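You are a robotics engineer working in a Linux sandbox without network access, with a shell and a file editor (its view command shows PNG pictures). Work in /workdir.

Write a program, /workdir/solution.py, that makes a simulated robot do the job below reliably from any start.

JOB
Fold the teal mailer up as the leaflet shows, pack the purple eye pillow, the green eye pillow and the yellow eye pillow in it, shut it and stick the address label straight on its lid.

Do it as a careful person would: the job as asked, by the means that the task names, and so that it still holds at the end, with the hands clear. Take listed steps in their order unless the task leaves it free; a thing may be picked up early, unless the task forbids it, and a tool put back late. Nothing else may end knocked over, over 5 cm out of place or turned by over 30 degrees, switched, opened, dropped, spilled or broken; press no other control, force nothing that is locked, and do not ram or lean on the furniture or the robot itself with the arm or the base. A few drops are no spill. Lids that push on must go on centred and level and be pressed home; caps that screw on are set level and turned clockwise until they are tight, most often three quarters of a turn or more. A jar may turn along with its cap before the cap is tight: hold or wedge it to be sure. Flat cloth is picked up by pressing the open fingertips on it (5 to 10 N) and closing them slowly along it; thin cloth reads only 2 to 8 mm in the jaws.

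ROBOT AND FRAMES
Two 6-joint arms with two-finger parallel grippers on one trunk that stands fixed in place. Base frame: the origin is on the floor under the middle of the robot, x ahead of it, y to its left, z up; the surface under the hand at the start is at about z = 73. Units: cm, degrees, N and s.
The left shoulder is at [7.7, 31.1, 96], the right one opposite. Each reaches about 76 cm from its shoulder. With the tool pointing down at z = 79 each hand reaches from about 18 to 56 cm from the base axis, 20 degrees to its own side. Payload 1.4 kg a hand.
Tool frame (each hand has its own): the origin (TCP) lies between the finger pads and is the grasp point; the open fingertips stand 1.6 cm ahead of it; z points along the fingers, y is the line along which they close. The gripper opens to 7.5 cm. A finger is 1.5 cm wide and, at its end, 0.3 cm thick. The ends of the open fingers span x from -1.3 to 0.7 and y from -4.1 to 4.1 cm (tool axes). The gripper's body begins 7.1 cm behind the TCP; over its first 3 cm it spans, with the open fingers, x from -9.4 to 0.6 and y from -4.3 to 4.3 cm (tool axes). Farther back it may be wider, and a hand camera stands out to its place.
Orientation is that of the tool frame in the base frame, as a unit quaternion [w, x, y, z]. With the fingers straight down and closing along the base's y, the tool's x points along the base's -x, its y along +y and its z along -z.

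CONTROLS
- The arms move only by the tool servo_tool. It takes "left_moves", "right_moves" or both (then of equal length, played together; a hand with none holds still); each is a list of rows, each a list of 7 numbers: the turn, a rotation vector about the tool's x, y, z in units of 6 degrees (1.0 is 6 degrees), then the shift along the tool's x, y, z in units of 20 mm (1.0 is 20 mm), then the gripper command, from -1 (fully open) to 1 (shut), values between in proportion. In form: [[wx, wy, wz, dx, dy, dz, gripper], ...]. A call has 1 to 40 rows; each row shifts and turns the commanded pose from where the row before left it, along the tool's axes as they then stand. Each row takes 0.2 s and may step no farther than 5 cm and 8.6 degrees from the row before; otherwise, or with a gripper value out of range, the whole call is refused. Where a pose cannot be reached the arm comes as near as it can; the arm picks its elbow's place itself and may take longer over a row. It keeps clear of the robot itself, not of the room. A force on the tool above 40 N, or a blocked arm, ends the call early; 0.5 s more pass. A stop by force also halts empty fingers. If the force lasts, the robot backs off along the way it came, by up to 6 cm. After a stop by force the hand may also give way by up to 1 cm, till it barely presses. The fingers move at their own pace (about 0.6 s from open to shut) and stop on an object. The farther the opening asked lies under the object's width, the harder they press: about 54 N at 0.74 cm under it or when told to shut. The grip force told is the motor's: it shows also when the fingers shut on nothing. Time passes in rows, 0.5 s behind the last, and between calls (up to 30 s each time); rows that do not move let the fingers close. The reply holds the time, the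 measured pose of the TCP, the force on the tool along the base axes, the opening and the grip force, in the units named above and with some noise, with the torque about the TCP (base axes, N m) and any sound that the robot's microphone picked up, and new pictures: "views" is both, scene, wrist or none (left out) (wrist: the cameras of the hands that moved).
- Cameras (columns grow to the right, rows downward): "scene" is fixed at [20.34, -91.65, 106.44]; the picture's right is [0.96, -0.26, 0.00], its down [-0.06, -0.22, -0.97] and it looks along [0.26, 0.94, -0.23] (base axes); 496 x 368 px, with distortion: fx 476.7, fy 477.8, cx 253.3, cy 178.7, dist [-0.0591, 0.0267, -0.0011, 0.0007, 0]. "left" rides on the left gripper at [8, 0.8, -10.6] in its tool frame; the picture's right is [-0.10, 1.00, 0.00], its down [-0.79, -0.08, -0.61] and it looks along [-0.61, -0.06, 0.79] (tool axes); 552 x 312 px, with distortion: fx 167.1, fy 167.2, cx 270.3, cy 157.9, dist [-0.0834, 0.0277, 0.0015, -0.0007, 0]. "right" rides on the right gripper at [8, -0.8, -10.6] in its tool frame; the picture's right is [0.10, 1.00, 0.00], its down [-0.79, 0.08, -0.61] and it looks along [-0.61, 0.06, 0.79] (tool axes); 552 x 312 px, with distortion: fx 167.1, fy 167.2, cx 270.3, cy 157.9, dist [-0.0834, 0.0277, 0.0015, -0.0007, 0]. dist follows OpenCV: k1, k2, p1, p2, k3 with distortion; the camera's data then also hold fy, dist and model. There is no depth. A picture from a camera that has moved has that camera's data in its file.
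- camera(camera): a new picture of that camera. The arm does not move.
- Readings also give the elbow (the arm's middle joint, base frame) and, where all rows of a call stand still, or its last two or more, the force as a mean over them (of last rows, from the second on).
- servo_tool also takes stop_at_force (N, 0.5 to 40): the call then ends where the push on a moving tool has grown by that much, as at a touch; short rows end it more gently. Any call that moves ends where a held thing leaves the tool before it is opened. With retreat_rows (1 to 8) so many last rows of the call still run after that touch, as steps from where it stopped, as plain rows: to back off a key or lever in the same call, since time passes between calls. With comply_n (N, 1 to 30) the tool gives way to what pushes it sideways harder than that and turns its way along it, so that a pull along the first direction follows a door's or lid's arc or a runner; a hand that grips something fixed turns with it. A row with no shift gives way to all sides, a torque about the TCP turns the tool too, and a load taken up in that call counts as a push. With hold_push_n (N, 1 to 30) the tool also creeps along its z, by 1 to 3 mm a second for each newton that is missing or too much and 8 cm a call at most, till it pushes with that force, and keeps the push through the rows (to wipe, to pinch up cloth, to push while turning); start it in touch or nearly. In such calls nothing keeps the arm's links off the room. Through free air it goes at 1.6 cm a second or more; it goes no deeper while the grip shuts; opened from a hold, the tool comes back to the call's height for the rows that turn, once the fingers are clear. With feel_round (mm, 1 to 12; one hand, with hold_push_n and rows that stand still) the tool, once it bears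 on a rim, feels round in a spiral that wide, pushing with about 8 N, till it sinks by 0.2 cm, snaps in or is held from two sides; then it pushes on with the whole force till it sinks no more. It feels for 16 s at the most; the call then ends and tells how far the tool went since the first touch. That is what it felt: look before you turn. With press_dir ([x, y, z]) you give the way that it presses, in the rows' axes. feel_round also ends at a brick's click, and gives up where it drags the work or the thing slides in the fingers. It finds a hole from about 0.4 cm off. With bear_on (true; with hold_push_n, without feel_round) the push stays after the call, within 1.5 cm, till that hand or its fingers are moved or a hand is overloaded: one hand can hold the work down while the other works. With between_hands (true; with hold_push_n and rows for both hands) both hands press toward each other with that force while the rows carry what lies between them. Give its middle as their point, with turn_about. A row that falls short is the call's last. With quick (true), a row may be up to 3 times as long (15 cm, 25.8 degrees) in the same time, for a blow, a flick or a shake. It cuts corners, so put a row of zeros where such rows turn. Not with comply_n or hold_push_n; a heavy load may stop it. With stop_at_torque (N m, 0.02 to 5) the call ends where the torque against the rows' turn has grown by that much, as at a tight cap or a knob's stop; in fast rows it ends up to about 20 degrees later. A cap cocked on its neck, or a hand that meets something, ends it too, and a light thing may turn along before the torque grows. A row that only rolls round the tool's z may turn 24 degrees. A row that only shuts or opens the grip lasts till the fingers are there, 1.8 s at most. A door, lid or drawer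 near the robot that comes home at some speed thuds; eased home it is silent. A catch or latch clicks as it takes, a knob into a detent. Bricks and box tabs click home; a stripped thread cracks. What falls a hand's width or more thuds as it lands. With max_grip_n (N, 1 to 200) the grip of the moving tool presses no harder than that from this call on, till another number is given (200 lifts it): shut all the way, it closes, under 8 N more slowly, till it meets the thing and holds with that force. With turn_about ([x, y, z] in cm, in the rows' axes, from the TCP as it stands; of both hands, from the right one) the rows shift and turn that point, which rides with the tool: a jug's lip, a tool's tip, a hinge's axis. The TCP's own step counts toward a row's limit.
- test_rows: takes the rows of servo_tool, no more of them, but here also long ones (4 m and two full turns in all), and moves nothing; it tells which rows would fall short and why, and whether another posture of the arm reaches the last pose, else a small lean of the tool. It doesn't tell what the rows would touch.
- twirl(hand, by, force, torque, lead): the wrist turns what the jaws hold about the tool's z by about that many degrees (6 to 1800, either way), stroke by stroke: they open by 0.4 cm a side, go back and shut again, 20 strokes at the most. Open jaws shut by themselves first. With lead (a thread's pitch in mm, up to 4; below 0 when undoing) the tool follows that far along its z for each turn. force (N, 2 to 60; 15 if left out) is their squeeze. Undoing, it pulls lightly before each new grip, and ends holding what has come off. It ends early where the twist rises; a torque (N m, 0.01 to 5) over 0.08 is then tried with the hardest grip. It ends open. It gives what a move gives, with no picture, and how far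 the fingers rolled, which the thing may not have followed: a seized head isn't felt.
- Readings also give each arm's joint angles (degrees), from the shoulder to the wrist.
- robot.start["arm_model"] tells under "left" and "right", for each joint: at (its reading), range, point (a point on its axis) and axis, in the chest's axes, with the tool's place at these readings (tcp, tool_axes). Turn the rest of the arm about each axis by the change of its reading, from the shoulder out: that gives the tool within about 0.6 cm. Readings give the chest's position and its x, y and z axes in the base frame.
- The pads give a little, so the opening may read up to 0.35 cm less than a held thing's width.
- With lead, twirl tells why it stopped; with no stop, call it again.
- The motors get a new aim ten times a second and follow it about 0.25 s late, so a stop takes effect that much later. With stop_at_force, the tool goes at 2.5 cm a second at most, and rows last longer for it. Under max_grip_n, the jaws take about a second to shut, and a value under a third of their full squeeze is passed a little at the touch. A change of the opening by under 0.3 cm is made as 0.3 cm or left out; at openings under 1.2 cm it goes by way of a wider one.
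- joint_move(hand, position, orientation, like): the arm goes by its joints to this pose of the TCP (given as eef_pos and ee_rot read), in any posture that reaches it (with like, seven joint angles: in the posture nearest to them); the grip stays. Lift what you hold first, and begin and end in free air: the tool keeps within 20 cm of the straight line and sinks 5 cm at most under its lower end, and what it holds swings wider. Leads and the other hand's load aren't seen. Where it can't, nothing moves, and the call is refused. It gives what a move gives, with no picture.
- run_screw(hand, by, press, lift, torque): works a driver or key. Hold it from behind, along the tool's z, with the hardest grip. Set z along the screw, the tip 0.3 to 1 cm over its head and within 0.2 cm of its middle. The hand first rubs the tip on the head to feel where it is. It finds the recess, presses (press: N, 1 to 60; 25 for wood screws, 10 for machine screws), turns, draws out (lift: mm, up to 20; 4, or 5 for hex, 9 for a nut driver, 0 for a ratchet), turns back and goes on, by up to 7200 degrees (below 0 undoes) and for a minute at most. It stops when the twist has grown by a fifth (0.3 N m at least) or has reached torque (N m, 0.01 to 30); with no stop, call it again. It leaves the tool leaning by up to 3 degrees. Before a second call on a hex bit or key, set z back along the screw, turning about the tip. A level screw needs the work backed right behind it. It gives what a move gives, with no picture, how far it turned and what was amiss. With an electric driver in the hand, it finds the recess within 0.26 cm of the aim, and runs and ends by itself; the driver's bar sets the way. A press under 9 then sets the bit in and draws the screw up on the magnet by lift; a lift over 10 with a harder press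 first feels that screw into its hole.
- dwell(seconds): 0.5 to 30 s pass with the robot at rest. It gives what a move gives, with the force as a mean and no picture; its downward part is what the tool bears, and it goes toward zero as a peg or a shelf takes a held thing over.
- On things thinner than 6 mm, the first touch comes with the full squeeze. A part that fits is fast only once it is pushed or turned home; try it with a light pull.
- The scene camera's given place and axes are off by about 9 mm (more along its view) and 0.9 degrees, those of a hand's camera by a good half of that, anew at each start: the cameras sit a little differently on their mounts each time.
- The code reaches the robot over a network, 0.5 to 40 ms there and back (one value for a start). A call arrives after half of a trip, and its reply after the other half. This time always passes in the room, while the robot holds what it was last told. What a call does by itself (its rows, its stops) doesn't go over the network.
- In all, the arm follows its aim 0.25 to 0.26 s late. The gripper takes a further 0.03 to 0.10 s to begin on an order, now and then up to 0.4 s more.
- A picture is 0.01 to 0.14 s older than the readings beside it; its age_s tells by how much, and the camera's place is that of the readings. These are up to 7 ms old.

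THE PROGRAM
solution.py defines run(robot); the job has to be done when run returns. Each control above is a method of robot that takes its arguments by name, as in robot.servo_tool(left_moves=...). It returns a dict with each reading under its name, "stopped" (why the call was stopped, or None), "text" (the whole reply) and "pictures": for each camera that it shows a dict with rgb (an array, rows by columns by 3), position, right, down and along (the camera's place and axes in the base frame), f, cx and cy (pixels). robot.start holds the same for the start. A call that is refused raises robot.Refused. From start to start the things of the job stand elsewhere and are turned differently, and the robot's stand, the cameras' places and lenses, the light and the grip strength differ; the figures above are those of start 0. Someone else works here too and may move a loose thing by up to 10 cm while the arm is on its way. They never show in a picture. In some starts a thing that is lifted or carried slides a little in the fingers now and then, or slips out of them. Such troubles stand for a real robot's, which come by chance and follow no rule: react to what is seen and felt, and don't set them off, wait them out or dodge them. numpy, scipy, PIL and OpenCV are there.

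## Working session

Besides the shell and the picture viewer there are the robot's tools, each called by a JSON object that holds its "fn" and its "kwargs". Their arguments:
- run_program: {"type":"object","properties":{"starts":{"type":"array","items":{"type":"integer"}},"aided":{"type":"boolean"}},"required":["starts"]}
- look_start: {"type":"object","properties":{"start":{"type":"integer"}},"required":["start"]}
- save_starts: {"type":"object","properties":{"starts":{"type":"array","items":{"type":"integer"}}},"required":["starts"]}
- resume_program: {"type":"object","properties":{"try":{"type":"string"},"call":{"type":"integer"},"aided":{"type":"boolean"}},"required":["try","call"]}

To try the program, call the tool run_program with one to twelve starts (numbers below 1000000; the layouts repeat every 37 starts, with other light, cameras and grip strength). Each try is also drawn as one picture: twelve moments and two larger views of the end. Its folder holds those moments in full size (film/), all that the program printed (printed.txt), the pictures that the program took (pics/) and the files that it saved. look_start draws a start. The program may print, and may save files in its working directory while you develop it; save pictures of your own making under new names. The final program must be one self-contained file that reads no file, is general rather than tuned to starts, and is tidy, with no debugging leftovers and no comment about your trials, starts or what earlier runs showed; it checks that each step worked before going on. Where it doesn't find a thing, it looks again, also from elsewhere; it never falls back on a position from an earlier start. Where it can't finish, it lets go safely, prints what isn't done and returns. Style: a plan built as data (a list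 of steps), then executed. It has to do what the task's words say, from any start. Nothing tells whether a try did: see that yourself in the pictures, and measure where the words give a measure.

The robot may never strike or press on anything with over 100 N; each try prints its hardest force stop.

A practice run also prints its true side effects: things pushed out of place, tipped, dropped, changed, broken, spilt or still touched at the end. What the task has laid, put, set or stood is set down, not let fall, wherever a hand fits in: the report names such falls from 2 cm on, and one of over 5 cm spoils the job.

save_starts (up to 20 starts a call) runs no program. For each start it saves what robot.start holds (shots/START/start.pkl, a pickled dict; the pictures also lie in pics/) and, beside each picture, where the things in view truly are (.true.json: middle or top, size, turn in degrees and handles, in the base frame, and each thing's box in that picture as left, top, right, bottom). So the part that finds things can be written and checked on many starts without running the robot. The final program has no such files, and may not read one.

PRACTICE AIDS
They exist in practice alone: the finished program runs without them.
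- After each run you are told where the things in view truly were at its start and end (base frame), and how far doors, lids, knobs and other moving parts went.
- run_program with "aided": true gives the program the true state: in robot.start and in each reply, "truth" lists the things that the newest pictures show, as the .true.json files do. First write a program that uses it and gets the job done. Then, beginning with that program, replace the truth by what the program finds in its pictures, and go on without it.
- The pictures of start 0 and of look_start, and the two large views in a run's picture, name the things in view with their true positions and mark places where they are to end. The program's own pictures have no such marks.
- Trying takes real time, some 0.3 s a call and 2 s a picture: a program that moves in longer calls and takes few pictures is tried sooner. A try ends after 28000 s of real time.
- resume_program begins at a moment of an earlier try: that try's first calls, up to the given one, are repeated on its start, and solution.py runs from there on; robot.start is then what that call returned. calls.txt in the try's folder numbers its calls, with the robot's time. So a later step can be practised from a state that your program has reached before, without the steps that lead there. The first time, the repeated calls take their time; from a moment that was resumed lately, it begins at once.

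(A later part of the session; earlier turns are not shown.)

{"fn": "run_program", "kwargs": {"starts": [30,5,27,12,33,2], "aided": true}}

```text
start 30: the program ran to its end; ended at 506 s after 326 calls; force stops 0; side effects: order box is still touched; order box left front ear is still touched; order box left back ear is still touched; order box right inner is still touched; order box left side is still touched; order box right roll is still touched; picture: runs/080_start30/film.png
truly, at the start (base frame, cm): teal mailer middle [36.7, -0.6, 73.1], turned -88.0 degrees; eye pillow middle [27.8, 32.5, 73.9], turned 168.0 degrees; teal mailer inside top [37.1, -0.6, 73.3], turned -88.0 degrees; eye pillow middle [40.8, 34.3, 73.9], turned -74.0 degrees; eye pillow middle [60.6, 27.5, 73.9], turned 162.0 degrees; address label middle [46.6, -32.0, 80.5], turned -115.0 degrees; foam insert middle [36.7, 53.5, 75.3], turned -89.0 degrees; teal mailer front wall middle [26.8, -1.0, 73.1], turned to 0.0 degrees (shut 90.0, open 0.0); teal mailer right front ear middle [27.5, -14.5, 73.1], turned to -0.0 degrees (shut 90.0, open 0.0); gift tray middle [36.7, 72.0, 75.1], turned -90.0 degrees; teal mailer right outer wall middle [37.3, -14.7, 73.1], turned to 0.0 degrees (shut 90.0, open 0.0); teal mailer left front ear middle [26.3, 12.4, 73.1], turned to -0.0 degrees (shut 90.0, open 0.0); teal mailer right wall top middle [37.4, -18.3, 73.1], turned to 0.0 degrees (shut 90.0, open 0.0); teal mailer left outer wall middle [36.1, 13.5, 73.1], turned to 0.0 degrees (shut 90.0, open 0.0); teal mailer back wall middle [46.6, -0.2, 73.1], turned to -0.0 degrees (shut 90.0, open 0.0); teal mailer right inner wall middle [37.6, -21.8, 73.1], turned to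 0.0 degrees (shut 90.0, open 0.0)
truly, at the end (base frame, cm): teal mailer middle [41.1, 3.5, 73.2], turned -97.0 degrees; eye pillow middle [27.8, 32.5, 73.9], turned 168.0 degrees; eye pillow middle [40.8, 34.3, 73.9], turned -74.0 degrees; eye pillow middle [61.8, 26.4, 73.9], turned 171.0 degrees; address label middle [46.6, -32.0, 80.5], turned -115.0 degrees; teal mailer right outer wall middle [39.8, -7.2, 76.5], turned to 89.5 degrees (shut 90.0, open 0.0); teal mailer left front ear middle [38.6, 14.6, 76.4], turned to 88.0 degrees (shut 90.0, open 0.0); teal mailer left outer wall middle [42.9, 17.5, 73.2], turned to 0.5 degrees (shut 90.0, open 0.0); teal mailer right wall top middle [39.8, -6.9, 79.9], turned to 61.7 degrees (shut 90.0, open 0.0); teal mailer left back ear middle [46.0, 13.6, 76.2], turned to 88.4 degrees (shut 90.0, open 0.0); teal mailer right front ear middle [36.0, -6.4, 76.6], turned to 89.5 degrees (shut 90.0, open 0.0); teal mailer left wall top middle [43.3, 21.1, 73.2], turned to 0.0 degrees (shut 90.0, open 0.0); teal mailer left inner wall middle [43.7, 24.6, 73.2], turned to -0.1 degrees (shut 90.0, open 0.0); teal mailer right lid wing middle [46.2, -9.2, 86.4], turned to -2.2 degrees (shut 90.0, open 0.0); teal mailer back wall middle [47.6, 2.8, 76.5], turned to 91.3 degrees (shut 90.0, open 0.0); teal mailer front wall middle [34.3, 4.4, 76.4], turned to 86.5 degrees (shut 90.0, open 0.0)
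truly, parts that move: teal mailer front wall turns from 90 (shut) to 0 (open) degrees: 0 at the start, 0 to 88.1 on the way, 86.5 at the end; teal mailer right front ear turns from 90 (shut) to 0 (open) degrees: -0 at the start, -0 to 163.3 on the way, 89.5 at the end; teal mailer right outer wall turns from 90 (shut) to 0 (open) degrees: 0 at the start, -0.8 to 90.5 on the way, 89.5 at the end; teal mailer left front ear turns from 90 (shut) to 0 (open) degrees: -0 at the start, -0 to 169.3 on the way, 88 at the end; teal mailer right wall top turns from 90 (shut) to 0 (open) degrees: 0 at the start, -2.1 to 70.4 on the way, 61.7 at the end; teal mailer left outer wall turns from 90 (shut) to 0 (open) degrees: 0 at the start, 0 to 4.2 on the way, 0.5 at the end; teal mailer back wall turns from 90 (shut) to 0 (open) degrees: -0 at the start, -0.3 to 149.4 on the way, 91.3 at the end; teal mailer right inner wall turns from 90 (shut) to 0 (open) degrees: 0 at the start, 0 to 134.3 on the way, 107.8 at the end
gave up: fold the right side

start 5: the program ran to its end; ended at 136 s after 81 calls; force stops 0; side effects: order box right inner is still touched; picture: runs/080_start5/film.png
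truly, at the start (base frame, cm): teal mailer middle [35.6, 0.4, 73.1], turned -100.0 degrees; eye pillow middle [29.8, 38.3, 73.9], turned -24.0 degrees; teal mailer inside top [36.0, 0.3, 73.3], turned -100.0 degrees; eye pillow middle [43.6, 35.6, 73.9], turned -1.0 degrees; eye pillow middle [60.0, 21.2, 73.9], turned -94.0 degrees; address label middle [53.7, -32.0, 80.5], turned -79.0 degrees; teal mailer left front ear middle [28.3, 15.3, 73.1], turned to -0.0 degrees (shut 90.0, open 0.0); teal mailer left inner wall middle [39.3, 21.3, 73.1], turned to 0.0 degrees (shut 90.0, open 0.0); teal mailer left wall top middle [38.7, 17.8, 73.1], turned to 0.0 degrees (shut 90.0, open 0.0); teal mailer left outer wall middle [38.0, 14.3, 73.1], turned to 0.0 degrees (shut 90.0, open 0.0); teal mailer right front ear middle [23.6, -11.2, 73.1], turned to -0.0 degrees (shut 90.0, open 0.0); teal mailer front wall middle [25.9, 2.1, 73.1], turned to 0.0 degrees (shut 90.0, open 0.0); teal mailer right outer wall middle [33.2, -13.5, 73.1], turned to 0.0 degrees (shut 90.0, open 0.0); teal mailer right wall top middle [32.5, -17.1, 73.1], turned to 0.0 degrees (shut 90.0, open 0.0); teal mailer right inner wall middle [31.9, -20.5, 73.1], turned to 0.0 degrees (shut 90.0, open 0.0); teal mailer left back ear middle [47.6, 12.0, 73.1], turned to 0.0 degrees (shut 90.0, open 0.0)
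truly, at the end (base frame, cm): teal mailer middle [35.5, 0.0, 73.2], turned -100.0 degrees; eye pillow middle [29.8, 38.3, 73.9], turned -24.0 degrees; teal mailer inside top [35.9, 0.0, 73.3], turned -100.0 degrees; eye pillow middle [43.6, 35.6, 73.9], turned -1.0 degrees; eye pillow middle [52.4, 40.2, 73.9], turned -179.0 degrees; address label middle [53.7, -32.0, 80.5], turned -79.0 degrees; teal mailer right inner wall middle [31.9, -20.8, 73.8], turned to 14.1 degrees (shut 90.0, open 0.0); teal mailer right wall top middle [32.5, -17.4, 73.2], turned to -1.7 degrees (shut 90.0, open 0.0); teal mailer right outer wall middle [33.1, -13.8, 73.2], turned to 0.0 degrees (shut 90.0, open 0.0); teal mailer right front ear middle [23.5, -11.6, 73.2], turned to -0.0 degrees (shut 90.0, open 0.0); teal mailer right back ear middle [42.8, -14.9, 73.2], turned to -0.0 degrees (shut 90.0, open 0.0); teal mailer right lid wing middle [52.9, -15.3, 73.2], turned to -0.0 degrees (shut 90.0, open 0.0); teal mailer front wall middle [25.7, 1.7, 73.2], turned to 0.0 degrees (shut 90.0, open 0.0); teal mailer back wall middle [45.2, -1.6, 73.2], turned to -0.0 degrees (shut 90.0, open 0.0); teal mailer left inner wall middle [39.1, 21.0, 73.2], turned to -0.0 degrees (shut 90.0, open 0.0); teal mailer left wall top middle [38.5, 17.5, 73.2], turned to -0.0 degrees (shut 90.0, open 0.0)
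truly, parts that move: teal mailer left front ear turns from 90 (shut) to 0 (open) degrees: -0 at the start, -0 to -0 on the way, -0 at the end; teal mailer left inner wall turns from 90 (shut) to 0 (open) degrees: 0 at the start, 0 to 0 on the way, -0 at the end; teal mailer left wall top turns from 90 (shut) to 0 (open) degrees: 0 at the start, 0 to 0 on the way, -0 at the end; teal mailer left outer wall turns from 90 (shut) to 0 (open) degrees: 0 at the start, 0 to 0 on the way, 0 at the end; teal mailer right front ear turns from 90 (shut) to 0 (open) degrees: -0 at the start, -0 to -0 on the way, -0 at the end; teal mailer front wall turns from 90 (shut) to 0 (open) degrees: 0 at the start, 0 to 0 on the way, 0 at the end; teal mailer right outer wall turns from 90 (shut) to 0 (open) degrees: 0 at the start, -0.1 to 0.1 on the way, 0 at the end; teal mailer right wall top turns from 90 (shut) to 0 (open) degrees: 0 at the start, -1.7 to 2.7 on the way, -1.7 at the end
gave up: lay the mailer straight

start 27: the program ran to its end; ended at 104 s after 66 calls; force stops 0; side effects: order box right roll is still touched; picture: runs/080_start27/film.png
truly, at the start (base frame, cm): teal mailer middle [32.0, 13.1, 73.1], turned -92.0 degrees; eye pillow middle [29.2, 44.8, 73.9], turned -113.0 degrees; teal mailer inside top [32.4, 13.1, 73.3], turned -92.0 degrees; eye pillow middle [58.1, 33.1, 73.9], turned -156.0 degrees; eye pillow middle [45.4, 41.1, 73.9], turned -178.0 degrees; address label middle [58.6, -29.9, 80.5], turned -68.0 degrees; teal mailer right outer wall middle [31.4, -1.0, 73.1], turned to 0.0 degrees (shut 90.0, open 0.0); teal mailer right wall top middle [31.3, -4.6, 73.1], turned to 0.0 degrees (shut 90.0, open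 0.0); teal mailer left inner wall middle [32.8, 34.3, 73.1], turned to 0.0 degrees (shut 90.0, open 0.0); teal mailer right front ear middle [21.7, 0.0, 73.1], turned to -0.0 degrees (shut 90.0, open 0.0); teal mailer right inner wall middle [31.2, -8.1, 73.1], turned to 0.0 degrees (shut 90.0, open 0.0); teal mailer left wall top middle [32.7, 30.8, 73.1], turned to 0.0 degrees (shut 90.0, open 0.0); teal mailer left outer wall middle [32.5, 27.2, 73.1], turned to 0.0 degrees (shut 90.0, open 0.0); teal mailer left front ear middle [22.7, 27.0, 73.1], turned to -0.0 degrees (shut 90.0, open 0.0); teal mailer right back ear middle [41.2, -0.7, 73.1], turned to 0.0 degrees (shut 90.0, open 0.0); teal mailer front wall middle [22.1, 13.5, 73.1], turned to 0.0 degrees (shut 90.0, open 0.0)
truly, at the end (base frame, cm): teal mailer middle [32.0, 13.1, 73.1], turned -92.0 degrees; eye pillow middle [29.2, 44.8, 73.9], turned -113.0 degrees; teal mailer inside top [32.4, 13.1, 73.3], turned -92.0 degrees; eye pillow middle [58.1, 33.1, 73.9], turned -156.0 degrees; eye pillow middle [45.4, 41.1, 73.9], turned -178.0 degrees; address label middle [58.6, -29.9, 80.5], turned -68.0 degrees; teal mailer right inner wall middle [31.2, -8.1, 73.1], turned to 0.0 degrees (shut 90.0, open 0.0); teal mailer right wall top middle [31.3, -4.6, 73.1], turned to -0.0 degrees (shut 90.0, open 0.0); teal mailer right outer wall middle [31.4, -1.0, 73.1], turned to -0.0 degrees (shut 90.0, open 0.0); teal mailer right back ear middle [41.2, -0.7, 73.1], turned to 0.0 degrees (shut 90.0, open 0.0); teal mailer right front ear middle [21.7, 0.0, 73.1], turned to -0.0 degrees (shut 90.0, open 0.0); teal mailer right lid wing middle [51.3, 0.2, 73.1], turned to 0.0 degrees (shut 90.0, open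 0.0); teal mailer left inner wall middle [32.8, 34.3, 73.1], turned to 0.0 degrees (shut 90.0, open 0.0); teal mailer left wall top middle [32.7, 30.8, 73.1], turned to 0.0 degrees (shut 90.0, open 0.0); teal mailer left outer wall middle [32.5, 27.2, 73.1], turned to -0.0 degrees (shut 90.0, open 0.0); teal mailer left front ear middle [22.7, 27.0, 73.1], turned to -0.0 degrees (shut 90.0, open 0.0)
truly, parts that move: teal mailer right outer wall turns from 90 (shut) to 0 (open) degrees: 0 at the start, 0 to 0 on the way, -0 at the end; teal mailer right wall top turns from 90 (shut) to 0 (open) degrees: 0 at the start, 0 to 0 on the way, -0 at the end; teal mailer left inner wall turns from 90 (shut) to 0 (open) degrees: 0 at the start, 0 to 0 on the way, 0 at the end; teal mailer right front ear turns from 90 (shut) to 0 (open) degrees: -0 at the start, -0 to -0 on the way, -0 at the end; teal mailer right inner wall turns from 90 (shut) to 0 (open) degrees: 0 at the start, 0 to 0 on the way, 0 at the end; teal mailer left wall top turns from 90 (shut) to 0 (open) degrees: 0 at the start, 0 to 0 on the way, 0 at the end; teal mailer left outer wall turns from 90 (shut) to 0 (open) degrees: 0 at the start, 0 to 0 on the way, -0 at the end; teal mailer left front ear turns from 90 (shut) to 0 (open) degrees: -0 at the start, -0 to -0 on the way, -0 at the end
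gave up: lay the mailer straight

start 12: the program ran to its end; ended at 436 s after 279 calls; force stops 0; side effects: order box is still touched; order box front is still touched; order box left front ear is still touched; picture: runs/080_start12/film.png
truly, at the start (base frame, cm): teal mailer middle [37.3, -7.7, 73.1], turned -95.0 degrees; eye pillow middle [31.9, 19.7, 73.9], turned 146.0 degrees; teal mailer inside top [37.7, -7.7, 73.3], turned -95.0 degrees; eye pillow middle [49.9, 23.0, 73.9], turned 165.0 degrees; eye pillow middle [64.7, 17.8, 73.9], turned 169.0 degrees; address label middle [57.9, -41.7, 80.5], turned -95.0 degrees; teal mailer left inner wall middle [39.2, 13.4, 73.1], turned to 0.0 degrees (shut 90.0, open 0.0); teal mailer front wall middle [27.5, -6.8, 73.1], turned to 0.0 degrees (shut 90.0, open 0.0); teal mailer left wall top middle [38.9, 9.9, 73.1], turned to 0.0 degrees (shut 90.0, open 0.0); teal mailer left outer wall middle [38.6, 6.3, 73.1], turned to 0.0 degrees (shut 90.0, open 0.0); teal mailer right front ear middle [26.4, -20.3, 73.1], turned to -0.0 degrees (shut 90.0, open 0.0); teal mailer right outer wall middle [36.1, -21.8, 73.1], turned to 0.0 degrees (shut 90.0, open 0.0); teal mailer left front ear middle [28.8, 6.6, 73.1], turned to -0.0 degrees (shut 90.0, open 0.0); teal mailer right wall top middle [35.8, -25.3, 73.1], turned to 0.0 degrees (shut 90.0, open 0.0); teal mailer left back ear middle [48.3, 4.9, 73.1], turned to 0.0 degrees (shut 90.0, open 0.0); teal mailer back wall middle [47.2, -8.6, 73.1], turned to -0.0 degrees (shut 90.0, open 0.0)
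truly, at the end (base frame, cm): teal mailer middle [41.0, -11.9, 73.1], turned -90.0 degrees; eye pillow middle [37.9, 27.9, 73.9], turned 89.0 degrees; teal mailer inside top [41.4, -11.9, 73.3], turned -90.0 degrees; eye pillow middle [51.7, 29.9, 73.9], turned 90.0 degrees; eye pillow middle [64.7, 17.8, 73.9], turned 169.0 degrees; address label middle [57.9, -41.7, 80.5], turned -95.0 degrees; teal mailer left front ear middle [37.3, -1.4, 76.3], turned to 88.9 degrees (shut 90.0, open 0.0); teal mailer left outer wall middle [41.0, 2.2, 73.2], turned to 0.1 degrees (shut 90.0, open 0.0); teal mailer right front ear middle [34.5, -25.5, 76.3], turned to 0.7 degrees (shut 90.0, open 0.0); teal mailer left wall top middle [41.0, 5.7, 73.2], turned to -0.0 degrees (shut 90.0, open 0.0); teal mailer left back ear middle [48.7, 1.5, 76.1], turned to -9.5 degrees (shut 90.0, open 0.0); teal mailer right outer wall middle [41.1, -26.0, 73.2], turned to 0.1 degrees (shut 90.0, open 0.0); teal mailer front wall middle [34.4, -12.0, 76.4], turned to 89.9 degrees (shut 90.0, open 0.0); teal mailer left inner wall middle [40.9, 9.3, 73.2], turned to -0.1 degrees (shut 90.0, open 0.0); teal mailer right wall top middle [41.1, -29.6, 73.2], turned to 0.6 degrees (shut 90.0, open 0.0); teal mailer back wall middle [48.3, -11.9, 76.4], turned to 78.4 degrees (shut 90.0, open 0.0)
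truly, parts that move: teal mailer left inner wall turns from 90 (shut) to 0 (open) degrees: 0 at the start, -0.3 to 0 on the way, -0.1 at the end; teal mailer front wall turns from 90 (shut) to 0 (open) degrees: 0 at the start, 0 to 89.9 on the way, 89.9 at the end; teal mailer left wall top turns from 90 (shut) to 0 (open) degrees: 0 at the start, -0.2 to 0 on the way, -0 at the end; teal mailer left outer wall turns from 90 (shut) to 0 (open) degrees: 0 at the start, 0 to 0.4 on the way, 0.1 at the end; teal mailer right front ear turns from 90 (shut) to 0 (open) degrees: -0 at the start, -0 to 4.2 on the way, 0.7 at the end; teal mailer right outer wall turns from 90 (shut) to 0 (open) degrees: 0 at the start, -0.1 to 4.5 on the way, 0.1 at the end; teal mailer left front ear turns from 90 (shut) to 0 (open) degrees: -0 at the start, -0 to 164.9 on the way, 88.9 at the end; teal mailer right wall top turns from 90 (shut) to 0 (open) degrees: 0 at the start, -2.3 to 2.8 on the way, 0.6 at the end
gave up: fold the right side

start 33: the program ran to its end; ended at 380 s after 256 calls; force stops 3, the hardest at 40 N; side effects: none; picture: runs/080_start33/film.png
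truly, at the start (base frame, cm): teal mailer middle [36.3, 3.8, 73.1], turned -73.0 degrees; eye pillow middle [31.7, 41.1, 73.9], turned 156.0 degrees; teal mailer inside top [36.7, 4.0, 73.3], turned -73.0 degrees; eye pillow middle [44.2, 46.1, 73.9], turned 35.0 degrees; eye pillow middle [64.2, 37.3, 73.9], turned -163.0 degrees; address label middle [56.3, -27.4, 80.5], turned -70.0 degrees; teal mailer front wall middle [26.9, 0.9, 73.1], turned to 0.0 degrees (shut 90.0, open 0.0); teal mailer left inner wall middle [30.0, 24.1, 73.1], turned to 0.0 degrees (shut 90.0, open 0.0); teal mailer left wall top middle [31.1, 20.7, 73.1], turned to 0.0 degrees (shut 90.0, open 0.0); teal mailer right front ear middle [31.0, -11.9, 73.1], turned to -0.0 degrees (shut 90.0, open 0.0); teal mailer left outer wall middle [32.1, 17.3, 73.1], turned to 0.0 degrees (shut 90.0, open 0.0); teal mailer left back ear middle [41.6, 19.6, 73.1], turned to 0.0 degrees (shut 90.0, open 0.0); teal mailer right outer wall middle [40.5, -9.6, 73.1], turned to 0.0 degrees (shut 90.0, open 0.0); teal mailer left front ear middle [23.0, 13.8, 73.1], turned to -0.0 degrees (shut 90.0, open 0.0); teal mailer right wall top middle [41.5, -13.1, 73.1], turned to 0.0 degrees (shut 90.0, open 0.0); teal mailer right inner wall middle [42.6, -16.4, 73.1], turned to 0.0 degrees (shut 90.0, open 0.0)
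truly, at the end (base frame, cm): teal mailer middle [42.8, 0.6, 73.1], turned -83.0 degrees; eye pillow middle [31.7, 41.1, 73.9], turned 156.0 degrees; teal mailer inside top [43.2, 0.7, 73.3], turned -83.0 degrees; eye pillow middle [44.2, 46.1, 73.9], turned 35.0 degrees; eye pillow middle [64.2, 37.3, 73.9], turned -163.0 degrees; address label middle [56.3, -27.4, 80.5], turned -70.0 degrees; teal mailer right front ear middle [35.5, -13.8, 75.3], turned to 0.9 degrees (shut 90.0, open 0.0); teal mailer front wall middle [33.9, -0.4, 75.3], turned to 42.4 degrees (shut 90.0, open 0.0); teal mailer right outer wall middle [44.4, -13.4, 73.2], turned to 0.6 degrees (shut 90.0, open 0.0); teal mailer right wall top middle [44.8, -16.9, 73.2], turned to 0.6 degrees (shut 90.0, open 0.0); teal mailer left front ear middle [33.2, 12.9, 76.1], turned to 21.7 degrees (shut 90.0, open 0.0); teal mailer right inner wall middle [45.2, -19.8, 75.2], turned to 37.4 degrees (shut 90.0, open 0.0); teal mailer right back ear middle [52.2, -11.8, 76.0], turned to -8.7 degrees (shut 90.0, open 0.0); teal mailer left inner wall middle [40.4, 21.7, 73.2], turned to -0.0 degrees (shut 90.0, open 0.0); teal mailer left wall top middle [40.8, 18.2, 73.2], turned to 0.0 degrees (shut 90.0, open 0.0); teal mailer back wall middle [50.3, 1.5, 76.3], turned to 74.3 degrees (shut 90.0, open 0.0)
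truly, parts that move: teal mailer front wall turns from 90 (shut) to 0 (open) degrees: 0 at the start, 0 to 85.2 on the way, 42.4 at the end; teal mailer left inner wall turns from 90 (shut) to 0 (open) degrees: 0 at the start, 0 to 0 on the way, -0 at the end; teal mailer left wall top turns from 90 (shut) to 0 (open) degrees: 0 at the start, 0 to 0 on the way, 0 at the end; teal mailer right front ear turns from 90 (shut) to 0 (open) degrees: -0 at the start, -0 to 2.1 on the way, 0.9 at the end; teal mailer left outer wall turns from 90 (shut) to 0 (open) degrees: 0 at the start, 0 to 0.1 on the way, 0 at the end; teal mailer left back ear turns from 90 (shut) to 0 (open) degrees: 0 at the start, -28.9 to 0.1 on the way, -12.5 at the end; teal mailer right outer wall turns from 90 (shut) to 0 (open) degrees: 0 at the start, -0.8 to 2.7 on the way, 0.6 at the end; teal mailer left front ear turns from 90 (shut) to 0 (open) degrees: -0 at the start, -0 to 44.7 on the way, 21.7 at the end
gave up: fold the right side

start 2: the program ran to its end; ended at 360 s after 236 calls; force stops 2, the hardest at 40 N; side effects: order box is still touched; picture: runs/080_start2/film.png
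truly, at the start (base frame, cm): teal mailer middle [34.6, -10.1, 73.1], turned -76.0 degrees; eye pillow middle [30.8, 35.8, 73.9], turned -149.0 degrees; teal mailer inside top [35.0, -10.0, 73.3], turned -76.0 degrees; eye pillow middle [41.0, 22.0, 73.9], turned -178.0 degrees; eye pillow middle [56.3, 19.4, 73.9], turned 133.0 degrees; address label middle [54.6, -34.3, 80.5], turned -83.0 degrees; teal mailer front wall middle [25.0, -12.5, 73.1], turned to 0.0 degrees (shut 90.0, open 0.0); teal mailer back wall middle [44.2, -7.6, 73.1], turned to -0.0 degrees (shut 90.0, open 0.0); teal mailer left outer wall middle [31.2, 3.6, 73.1], turned to 0.0 degrees (shut 90.0, open 0.0); teal mailer left front ear middle [21.8, 0.6, 73.1], turned to -0.0 degrees (shut 90.0, open 0.0); teal mailer left inner wall middle [29.4, 10.5, 73.1], turned to 0.0 degrees (shut 90.0, open 0.0); teal mailer right outer wall middle [38.1, -23.7, 73.1], turned to 0.0 degrees (shut 90.0, open 0.0); teal mailer right front ear middle [28.5, -25.5, 73.1], turned to -0.0 degrees (shut 90.0, open 0.0); teal mailer left wall top middle [30.3, 7.1, 73.1], turned to 0.0 degrees (shut 90.0, open 0.0); teal mailer left back ear middle [40.8, 5.4, 73.1], turned to 0.0 degrees (shut 90.0, open 0.0); teal mailer right wall top middle [39.0, -27.2, 73.1], turned to 0.0 degrees (shut 90.0, open 0.0)
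truly, at the end (base frame, cm): teal mailer middle [39.9, -1.8, 73.1], turned -91.0 degrees; eye pillow middle [30.8, 35.8, 73.9], turned -149.0 degrees; teal mailer inside top [40.3, -1.8, 73.3], turned -91.0 degrees; eye pillow middle [41.7, 36.2, 73.9], turned -180.0 degrees; eye pillow middle [50.7, 38.3, 73.9], turned 1.0 degrees; address label middle [54.6, -34.3, 80.5], turned -83.0 degrees; teal mailer left front ear middle [30.3, 11.7, 73.9], turned to 13.6 degrees (shut 90.0, open 0.0); teal mailer right outer wall middle [39.7, -15.9, 73.1], turned to 0.0 degrees (shut 90.0, open 0.0); teal mailer right front ear middle [30.0, -15.2, 73.2], turned to 1.1 degrees (shut 90.0, open 0.0); teal mailer right wall top middle [39.7, -19.5, 73.2], turned to 0.9 degrees (shut 90.0, open 0.0); teal mailer left wall top middle [40.2, 15.8, 73.2], turned to -0.0 degrees (shut 90.0, open 0.0); teal mailer left outer wall middle [40.1, 12.3, 73.1], turned to 0.0 degrees (shut 90.0, open 0.0); teal mailer right back ear middle [47.7, -15.3, 76.1], turned to -14.5 degrees (shut 90.0, open 0.0); teal mailer front wall middle [30.1, -1.7, 73.2], turned to 0.2 degrees (shut 90.0, open 0.0); teal mailer back wall middle [47.1, -1.9, 76.4], turned to 80.5 degrees (shut 90.0, open 0.0); teal mailer left inner wall middle [40.2, 19.4, 73.2], turned to -0.0 degrees (shut 90.0, open 0.0)
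truly, parts that move: teal mailer front wall turns from 90 (shut) to 0 (open) degrees: 0 at the start, 0 to 0.2 on the way, 0.2 at the end; teal mailer back wall turns from 90 (shut) to 0 (open) degrees: -0 at the start, -0.2 to 150 on the way, 80.5 at the end; teal mailer left outer wall turns from 90 (shut) to 0 (open) degrees: 0 at the start, 0 to 0.3 on the way, 0 at the end; teal mailer left front ear turns from 90 (shut) to 0 (open) degrees: -0 at the start, -0 to 38.6 on the way, 13.6 at the end; teal mailer left inner wall turns from 90 (shut) to 0 (open) degrees: 0 at the start, 0 to 0 on the way, -0 at the end; teal mailer right outer wall turns from 90 (shut) to 0 (open) degrees: 0 at the start, -0.1 to 1.9 on the way, 0 at the end; teal mailer right front ear turns from 90 (shut) to 0 (open) degrees: -0 at the start, -0 to 1.4 on the way, 1.1 at the end; teal mailer left wall top turns from 90 (shut) to 0 (open) degrees: 0 at the start, 0 to 0 on the way, -0 at the end
gave up: raise the front wall
```

```bash
cd /workdir; for n in 30 5 27; do echo "=== $n"; cut -c1-190 runs/080_start$n/log.txt; done
```

```text
=== 30
[0] t=0 0.0 survey
   card [36.1 -0.9  2.4] true [36.7 -0.6  2. ] {'purple': (27, 32, 80), 'green': (40, 34, 16), 'yellow': (60, 28, 72), 'label': (46, -32, -25), 'feeder': (49, -34, -25), 'leaflet': (80, -2, 
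[52] t=79 0.1 choose_sites
   sites {'flat': [35.5, 0.0, 8.0], 'front': [40.5, 0.0, 0.0], 'right': [41.0, 4.0, -8.0], 'left': [41.0, 0.0, 0.0], 'pack': [40.0, 0.0, 0.0], 'lid': [48.0, 0.0, 0.0], 'shut': [45.0, 0.0, 0.
[52] t=79 1.0 clear_pillows
[52] t=79 1.1 home left
[53] t=97 2.0 prise right right inner
   look#26 r  298/3 [36.1 -0.9  2.4] err [ 0.  0. -0.]   
   pinch True [6.83, 6.83, 6.55, 6.21, 5.96, 5.96, 5.96, 5.96]
   look#28 r  300/10 [36.  -1.1  2.5] err [ 0.1 -0.  -0.9]  Ri=29 
[73] t=130 2.1 lay_straight
   look#30 r  337/7 [36.  -1.1  2.5] err [ 0.1 -0.  -1. ]  Ri=29 
   look#32 r  313/5 [35.5  1.4  8.5] err [ 0.1 -0.2 -0.9]  Ri=30(36) 
   gaps [0.23, 0.23]
[82] t=139 3.0 prise left left wing
   look#34 l  194/2 [35.5  1.5  8.5] err [ 0.1 -0.1 -0.9]  Ri=30(36) 
   pinch True [5.84, 5.84, 5.38, 5.08]
   look#36 l  201/2 [35.5  1.5  8.8] err [ 0.  -0.1 -0.6]  Lw=13 Ri=30(36) 
[96] t=160 3.1 raise_back
   look#38 r  271/13 [35.5  1.5  8.8] err [ 0.1 -0.1 -0.7]  Lw=13 Ri=30(38) 
   pin err [-0.2 -0.1 -0.3]
   look#40 l  244/6 [35.5  1.6  8.9] err [ 0.  -0.  -0.5]  Lw=13 Ri=30(38) 
   look#42 l  203/7 [35.1  1.7 10.7] err [ 0.   0.  -0.7]  Lw=18 Ri=30(36) 
[113] t=187 4.0 crease_back
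   look#44 r  307/2 [35.1  1.6 10.8] err [ 0.  -0.1 -0.7]  Lw=18 Ri=30(37) 
   pin err [-0.2 -0.3 -0.3]
   look#46 l  265/37 [35.   1.7 11.1] err [ 0.   0.1 -0.3]  Lbe=-12(0) Lw=18 Ri=30(36) 
[126] t=213 5.0 carry_by_lid
   look#48 l  214/25 [35.   1.8 10.9] err [ 0.   0.1 -0.5]  Lbe=-12(0) Lw=18 Ri=30(35) 
   look#50 l  243/13 [40.3  0.1 -0.5] err [ 0.1  0.1 -0.9]  Lbe=-12(0) Lw=13 Ri=30(35) 
   gaps [0.23, 0.23]
[137] t=228 5.1 home right
[138] t=230 6.0 raise_front
   look#52 l  278/34 [40.3 -0.1 -0.5] err [ 0.1  0.  -0.9]  back=82 Lbe=-12(0) Lw=13 Ri=30(34) 
   pinch False [6.3, 6.3, 6.28, 3.68]
   look#54 l  250/34 [40.2  0.1 -1.5] err [ 0.1 -0.  -0.9]  back=81 Lfe=3 Lbe=-12(0) Lw=13 Ri=30(34) 
   look#56 l  281/33 [40.2  0.1 -1.5] err [ 0.  -0.  -0.9]  back=81 Lfe=3 Lbe=-12(-0) Lw=13 Ri=30(34) 
   pinch False [6.26, 6.26, 4.37, 4.37]
   look#58 l  241/39 [39.9  0.8 -3.2] err [ 0.  -0.1 -0.6]  back=80 Lfe=3 Lbe=-12(-0) Lw=13 Ri=30 
   look#60 l  278/35 [39.9  0.8 -3.3] err [ 0.  -0.  -0.7]  back=80 Lfe=3 Lbe=-12(-0) Lw=13 Ri=30 
   pinch True [5.91, 5.91, 5.91, 5.54]
   look#62 l  266/32 [39.9  0.8 -3.6] err [ 0.  -0.1 -0. ]  back=79 Lfe=15 Lbe=-12(-0) Lw=13 Ri=30 
   look#64 r  253/28 [39.9  0.9 -3.5] err [0. 0. 0.]  back=79 Lfe=15 Rbe=-12(-1) 
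   pin err [-1.1 -0.6 -0.7]
   look#66 l  295/22 [39.9  0.9 -3.7] err [ 0.   0.  -0.1]  back=79 Lfe=15 Rbe=-12(-1) Ri=30 
   look#68 l  313/20 [40.   0.9 -4.5] err [-0.1  0.  -0.9]  front=33 back=79 Lfe=20 Rbe=-12(-1) 
   gaps [0.25]
[192] t=304 7.0 clamp_front
   look#70 r  263/32 [40.1  1.  -4.5] err [-0.1  0.1 -0.9]  front=33 Lfe=20 Ri=30 
   gaps [0.23]
[198] t=316 7.1 fold_ear left back
   look#72 l  212/69 [40.3  1.  -6.4] err [ 0.6  0.  -1.9]  front=86 Lbe=-12(-4) Lw=13(19) Rbe=-12(-3) Ri=29 off [-0.5 -0.  -0.5]
   look#74 l  203/38 [39.8  0.9 -6.1] err [ 0.  -0.  -0.6]  front=85 back=78 Lbe=0(62) Lw=13 Ri=29 
[206] t=332 7.2 fold_ear left front
   look#76 l  228/36 [39.9  0.9 -5.9] err [ 0.  -0.  -0.4]  front=85 back=78 Lfe=20 Rbe=-12(-3) Ri=29 
   look#78 l  258/45 [39.8  0.9 -5.8] err [-0.   0.  -0.2]  front=85 Lfe=88(84) Lbe=0(62) Lw=13 Ri=29 
[213] t=340 7.3 tap_back
   look#80 l  194/44 [39.8  1.  -5.8] err [-0.   0.1 -0.2]  front=85 Lbe=0(61) Lw=13 Ri=29 
   look#82 l  206/41 [39.8  1.1 -5.7] err [-0.   0.2 -0.1]  front=85 Lbe=0(62) Lw=13 Ri=29 
[222] t=352 7.4 hold_ears
   look#84 l  218/44 [39.8  0.7 -5.7] err [-0.1 -0.2 -0.1]  front=85 Lfe=87 Lbe=0(60) Lw=13 Ri=29 
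  TROUBLE the left hand does not hold the ears [0.05]
   note#86 trouble [39.8  0.9 -5.6] 0 front=88 back=76 Lfe=92
  RECOVER
   look#89 lr  432/36 [40.3 -0.3 -2.5] err [ 0.  -0.1 -0.9]  Lfe=70 Lw=13 Ri=29 
[245] t=382 7.0 clamp_front
   look#92 r  244/6 [40.3 -0.3 -2.3] err [ 0.  -0.1 -0.7]  front=50 Lfe=70 Lw=13 Ri=29 
   gaps [0.23]
[251] t=393 7.1 fold_ear left back
   look#94 l  248/47 [40.1 -0.2 -3.1] err [ 0.2 -0.  -0.6]  front=86 Lbe=0(-4) Lw=13 Ri=29 off [-0.5 -0.1 -0.5]
   look#96 l  270/3 [39.9 -0.3 -3. ] err [-0.  -0.2 -0.4]  front=86 back=64 Lfe=70 Lbe=81 Lw=13 Ri=29 
[258] t=406 7.2 fold_ear left front
   look#98 l  339/7 [39.9 -0.3 -3. ] err [-0.  -0.1 -0.4]  front=86 Lfe=70 Rbe=-9 Ri=29 
   look#100 l  337/7 [39.9 -0.2 -3. ] err [-0.  -0.1 -0.4]  front=85 Lfe=93(84) Lbe=81 Lw=13 Rbe=-9 Ri=29 
[265] t=415 7.3 tap_back
   look#102 l  257/19 [39.9 -0.1 -2.9] err [-0.   0.1 -0.3]  front=85 Lbe=81 Lw=13 Ri=29 off [-0.2 -0.1  0.1]
   look#104 l  245/22 [39.8 -0.1 -2.2] err [-0.  -0.  -0.6]  front=86 Lbe=81 Lw=13 Ri=29 
[274] t=427 7.4 hold_ears
   look#106 l  282/14 [39.8 -0.2 -2.2] err [-0.1 -0.2 -0.6]  front=86 Lfe=93(86) Lbe=81 Lw=13 Ri=29 
   gaps [0.23]
[288] t=449 7.5 fold_ear right back
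   look#108 r  232/118 [40.8  3.3 -6.4] err [0.5 0.9 0.1] tilt 4 front=87 back=91 Lfe=88 Lbe=88(95) Lo=4(-0) Lw=13 Rbe=-9 
   look#110 r  171/130 [40.8  3.6 -5.8] err [0.5 1.1 0.8] tilt 4 back=91 Lfe=88 Lbe=88(102) Lo=4(0) Rbe=92(80) 
[295] t=462 7.6 fold_ear right front
   look#112 r  240/110 [40.8  3.5 -5.8] err [0.5 1.  0.8] tilt 4 front=87 back=91 Lfe=88 Lbe=88(102) Lo=4(0) Lw=13(9) 
   look#114 r  228/107 [40.7  3.3 -6.4] err [0.4 0.8 0.2] tilt 4 front=87 Lfe=88 Lbe=88(104) Lo=4(0) Rfe=86 Rbe=91(83) 
[302] t=472 7.7 roll_side right
   look#116 r  193/113 [40.8  3.2 -5.9] err [0.4 0.7 0.7] tilt 4 front=87(82) back=91 Lfe=88 Lbe=88(105) Lo=4 Lw=13 Ri=29 
[309] t=485 7.8 latch_side right
  TROUBLE the right side wall has not locked [0.94]
   note#118 trouble [40.4  3.2 -6.6] 0 front=86 back=91 Lfe=88 Lbe=88 Rfe=90 Rbe=90 Ro=90 Rt=62 Ri=108
GAVE UP 668 s real
=== 5
[0] t=0 0.0 survey
   card [ 35.6   0.6 -10.6] true [ 35.6   0.4 -10. ] {'purple': (30, 38, 66), 'green': (44, 35, -91), 'yellow': (60, 21, -3), 'label': (53, -32, 10), 'feeder': (57, -31, 10), 'leaflet': (80,
[52] t=79 0.1 choose_sites
   sites {'flat': [35.5, 0.0, 8.0], 'front': [43.5, 0.0, 8.0], 'right': [41.0, 4.0, 0.0], 'left': [39.5, 0.0, 0.0], 'pack': [40.0, 0.0, 0.0], 'lid': [48.0, 0.0, 0.0], 'shut': [45.0, 2.0, 8.0
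[52] t=79 1.0 clear_pillows
   pillow#26 yellow True [60.5 20.8 73.9] -6 err [ 0.3 -0.4  0. ] -2 tilt 0
   carried yellow [60.5 20.8 73.5] -> [53.  40.  73.5] True [5.12, 5.12, 5.12]
[61] t=113 1.1 home left
[62] t=116 2.0 prise right right inner
   look#27 r  247/6 [ 35.7   0.6 -10.4] err [ 0.1 -0.1  0.2]   
    !! right hand out of reach, approached as far as the arm can: row 9 (row 9: the arm would meet the robot's body; short by 0.5 cm and 
  TROUBLE a pose is out of reach [5.87, 5.87, 5.87, 5.87]
   note#29 trouble [ 35.5   0.2 -10.6] 0 Ri=14
  RECOVER
    !! right hand out of reach, approached as far as the arm can: row 1 (row 1: the arm would meet the robot's body; short by 1.7 cm and 
  TROUBLE a pose is out of reach [5.87, 5.87, 5.87, 5.87]
   note#32 trouble [ 35.5   0.2 -10.6] 0 Ri=14
GAVE UP 156 s real
=== 27
[0] t=0 0.0 survey
   card [31.6 13.  -2. ] true [32.  13.1 -2. ] {'purple': (29, 45, -24), 'green': (57, 33, -68), 'yellow': (45, 41, -89), 'label': (58, -29, 23), 'feeder': (62, -28, 23), 'leaflet': (75, -2,
[52] t=80 0.1 choose_sites
   sites {'flat': [32.5, 0.0, 8.0], 'front': [43.5, 0.0, 8.0], 'right': [39.5, 6.0, 0.0], 'left': [39.5, 0.0, 0.0], 'pack': [40.0, 0.0, 0.0], 'lid': [46.5, -2.0, 0.0], 'shut': [45.0, 2.0, 8.
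[52] t=80 1.0 clear_pillows
[52] t=80 1.1 home left
[53] t=97 2.0 prise right right inner
   look#26 r  302/8 [31.6 13.  -1.9] err [-0.  -0.   0.1]   
    !! right hand out of reach, approached as far as the arm can: row 5 (row 5: the arm would meet the robot's body; short by 1.0 cm and 
  TROUBLE a pose is out of reach []
   note#28 trouble [31.6 13.  -2. ] 0 
  RECOVER
    !! right hand out of reach, approached as far as the arm can: row 1 (row 1: the arm would meet the robot's body; short by 1.8 cm and 
  TROUBLE a pose is out of reach []
   note#31 trouble [31.6 13.  -2. ] 0 
GAVE UP 117 s real
```

```bash
cd /workdir && cat > L.sh <<'EOF'
# L.sh run start from-regex [n]
f=$(ls -d /workdir/runs/$1_start$2)/log.txt; sed -n "/${3:-.}/,\$p" $f | sed 's/  */ /g; s/\[ /[/g; s/-0\. /0 /g; s/ 0\. / 0 /g; s/\[0\. /[0 /g; s/-0\.\]/0]/g; s/ 0\.\]/ 0]/g' | cut -c1-${W:-170} | head -${4:-300}
EOF
sh L.sh 080 12 '7.0 clamp'; echo; sh L.sh 080 33 '7.0 clamp'; echo; sh L.sh 080 2 '6.0 raise'; for n in 12 33 2; do grep -E 'pinch|pillow#|TROUBLE' runs/080_start$n/log.txt | head -9| cut -c1-100; done
```

```text
[191] t=315 7.0 clamp_front
 look#64 r 273/13 [40.5 -10.4 -1.7] err [0 0 0.1] front=34 Lfe=18 Lw=11 Ro=0(11) Ri=31(36) 
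 gaps [0.26]
[197] t=325 7.1 fold_ear left back
 look#66 l 211/107 [40.6 -10.9 -4. ] err [0.7 -0.4 -1.3] front=86 Lbe=-11 Lw=11 Ro=0(12) Ri=31(26) off [-0.5 0.1 -0.5]
 look#68 l 261/27 [39.8 -10.7 -2.3] err [0 -0.2 0.5] front=86 back=72 Lbe=-11(71) Lw=11 Ro=0(11) Ri=30(26) 
[204] t=339 7.2 fold_ear left front
 look#70 l 285/27 [39.8 -10.7 -2.2] err [0 -0.2 -0.4] front=86 back=72 Lfe=18 Rbe=-11(-7) Ro=0(11) Ri=30(25) 
 look#72 l 330/26 [39.8 -10.6 -2.1] err [0 -0.1 -0.4] front=86 Lfe=87 Lbe=-11(66) Lw=11 Rbe=-11(-7) Ro=0(11) Ri=30(26) 
[211] t=348 7.3 tap_back
 look#74 l 237/56 [39.9 -10.5 -2. ] err [0 -0.1 -0.2] front=86 back=72 Lfe=87(83) Lbe=-11(66) Lw=11 Rbe=-11(-8) Ro=0(11) Ri=30(26) 
 look#76 l 232/47 [39.9 -10.4 -2.2] err [0 0.1 -0.4] front=86 Lfe=87(83) Lbe=-11(66) Lw=10 Rbe=-11(-8) Ro=0(11) Ri=30(26) 
[220] t=359 7.4 hold_ears
 look#78 l 262/41 [39.8 -10.7 -2.1] err [-0.1 -0.2 -0.3] front=86 Lfe=87 Lbe=-11(66) Lw=10 Ro=0(11) Ri=30(27) 
 TROUBLE the left hand does not hold the ears [0.08]
 note#80 trouble [39.8 -10.5 -1.8] 0 front=90 back=77 Lfe=90 Lbe=-11 Lw=10
 RECOVER
 look#83 lr 444/54 [40.6 -11.4 1. ] err [0 0 -0.2] Lfe=80 Lbe=-10 Lw=10 Ro=-0(11) Ri=30(5) 
[245] t=388 7.0 clamp_front
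 look#86 r 253/12 [40.6 -11.3 1.1] err [0 0.1 -0.1] front=51 Lfe=80 Ro=-0(11) Ri=30(8) 
 gaps [0.26]
[251] t=399 7.1 fold_ear left back
 look#88 l 236/72 [40.5 -11.8 -0.6] err [0.3 -0.4 -0.8] front=87 Lbe=-10 Lw=10 Ro=0(11) Ri=30(11) off [-0.5 0.2 -0.5]
 look#90 l 235/23 [40.1 -11.7 0.3] err [-0.1 -0.2 0.1] front=86 back=75 Lfe=80(83) Lbe=-10(71) Lw=10 Ro=0(11) Ri=30(11) 
[258] t=412 7.2 fold_ear left front
[258] t=412 7.3 tap_back
 look#92 l 210/29 [40.1 -11.5 0.3] err [-0.1 0 0.1] front=86 back=75 Lfe=80(84) Lbe=-10(71) Lw=10 Rbe=-10 Ro=0(10) Ri=30(8) 
 look#94 l 210/30 [40.1 -11.5 0.4] err [0 0 0.2] front=86 Lfe=80(84) Lbe=-10(70) Lw=13 Rbe=-10 Ro=0(10) Ri=30(8) 
[267] t=422 7.4 hold_ears
 look#96 l 245/40 [40.1 -11.6 0.3] err [-0.1 -0.2 0.1] front=86 Lfe=80 Lbe=-10(70) Lw=13 Ro=0(10) Ri=30(10) 
 TROUBLE the left hand does not hold the ears [0.04]
 note#98 trouble [40.1 -11.5 0.2] 0 front=90 back=78 Lfe=89 Lbe=-10 Lw=13
GAVE UP 537 s real

[232] t=351 7.0 clamp_front
 look#80 r 222/16 [43.4 1.8 6.1] err [0 -0.1 -0.8] front=33 Lfe=22 Lw=12 Ri=38(41) Rw=-5 
 STOP stopped in row 11 (right hand): the force on the tool passed its limit at 40 N (the readings are from after th
 TROUBLE stopped in row 11 (right hand): the force on the tool passed its limit at 40 N (the readings are from after the stop); the commanded pose is now the measured one
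 note#82 trouble [43.9 2. 5.9] 1 front=85 back=76 Lfe=22 Rbe=-12 Ri=38
 RECOVER
 look#85 lr 437/29 [44.1 0 6.7] err [0 -0.1 -0.1] Lfe=22 Lw=12 Ri=38(41) Rw=-5 
[248] t=373 7.0 clamp_front
 look#88 r 225/16 [44.1 -0.1 6.9] err [-0.1 -0.3 0.1] front=42 Lfe=22 Ri=38(41) Rw=-5 
 STOP stopped in row 4 (right hand): the force on the tool passed its limit at 40 N (the readings are from after the
 TROUBLE stopped in row 4 (right hand): the force on the tool passed its limit at 40 N (the readings are from after the stop); the commanded pose is now the measured one 
 note#90 trouble [43.7 0.1 6.9] 0 front=42 back=74 Lfe=22 Rbe=-9 Ri=37
GAVE UP 417 s real

[189] t=306 6.0 raise_front
 look#62 l 256/39 [40.1 -2.2 -1.4] err [0 0 -0.5] back=83 lid=1(5) Lbe=-14(-1) Lw=12 Ri=35 
 pinch True [6.46, 6.46, 6.42, 5.82]
 look#64 l 236/43 [40.1 -2.2 -1.4] err [0 -0.1 -0.5] back=82 lid=1(5) Lfe=13 Lbe=-14(-1) Lw=12 Ri=35 
 look#66 r 216/37 [40. -2.1 -1.4] err [0 0 -0.5] back=82 lid=1 Lfe=13 Rbe=-14(-1) Rw=-7(-0) 
 pin err [-0.9 -0.4 -0.5]
 look#68 l 294/17 [40.1 -2.1 -1.3] err [0.1 -0.1 -0.4] back=82 Lfe=13 Rbe=-14(-1) Ri=35 
 STOP stopped in row 7 (left hand): the force on the tool passed its limit at 40 N (the readings are from after the 
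 TROUBLE stopped in row 7 (left hand): the force on the tool passed its limit at 40 N (the readings are from after the stop); the commanded pose is now the measured one [
 note#70 trouble [40.2 -1.9 -0.9] 0 back=82 Lfe=13 Rbe=-14
 RECOVER
 look#73 lr 416/28 [40.2 -2.3 -1.2] err [0 -0.1 -0.3] Lfe=14 Lw=12(19) Ri=35 Rw=-7(-1) 
[225] t=350 6.0 raise_front
 look#76 r 228/35 [40.1 -2.2 -1.2] err [0 0 -0.4] back=81 lid=1(5) Lfe=14 Rbe=-14(-1) Rw=-7(-1) 
 pin err [-1.6 -1.3 -0.5]
 look#78 l 302/17 [40.5 -1.9 -1. ] err [0 0 -0.1] back=80(76) Lfe=14 Rbe=-14(-1) Ri=35 
 STOP stopped in row 7 (left hand): the force on the tool passed its limit at 40 N (the readings are from after the 
 TROUBLE stopped in row 7 (left hand): the force on the tool passed its limit at 40 N (the readings are from after the stop); the commanded pose is now the measured one [
 note#80 trouble [40.6 -1.7 -0.9] 0 back=80 Lfe=14 Rbe=-14
GAVE UP 370 s real
   pillow#26 purple True [31.  20.  73.9] 57 err [ 0.2 -0.1  0. ] 1 tilt 0
   pillow#27 green True [48.5 23.5 73.9] 76 err [-0.3  0.   0. ] 1 tilt 0
   pinch True [6.02, 6.02, 5.78, 5.78, 5.8, 5.8, 5.8, 5.77]
   pinch True [5.58, 5.58, 5.09, 5.08]
   pinch True [5.95, 5.95, 5.95, 5.54]
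  TROUBLE the left hand does not hold the ears [0.08]
  TROUBLE the left hand does not hold the ears [0.04]
   pinch True [6.19, 6.19, 6.16, 5.87, 5.84, 5.84, 5.82, 5.82]
   pinch True [5.75, 5.75, 5.59, 5.59, 5.36, 5.36, 5.31, 5.38]
   pinch True [5.68, 5.68, 5.41, 5.08]
   pinch False [6.44, 6.44, 6.37, 4.14]
   pinch True [5.93, 5.93, 5.91, 5.89]
  TROUBLE stopped in row 6 (left hand): the force on the tool passed its limit at 40 N (the readings
  TROUBLE stopped in row 11 (right hand): the force on the tool passed its limit at 40 N (the readin
  TROUBLE stopped in row 4 (right hand): the force on the tool passed its limit at 40 N (the reading
   pillow#26 green True [41.9 22.  73.9] -88 err [ 0.2 -0.1  0. ] 0 tilt 0
   pillow#27 yellow True [56.9 19.2 73.9] 42 err [ 0.  -0.3  0. ] -2 tilt 0
   pinch True [6.81, 6.81, 6.51, 5.91, 5.93, 5.93, 5.91, 5.24]
   pinch False [5.75, 5.75, 5.7, 0.0]
   pinch True [5.61, 5.61, 5.36, 4.95]
   pinch True [5.52, 5.52, 5.47, 5.13]
   pinch True [6.46, 6.46, 6.42, 5.82]
  TROUBLE stopped in row 7 (left hand): the force on the tool passed its limit at 40 N (the readings
  TROUBLE stopped in row 7 (left hand): the force on the tool passed its limit at 40 N (the readings
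```

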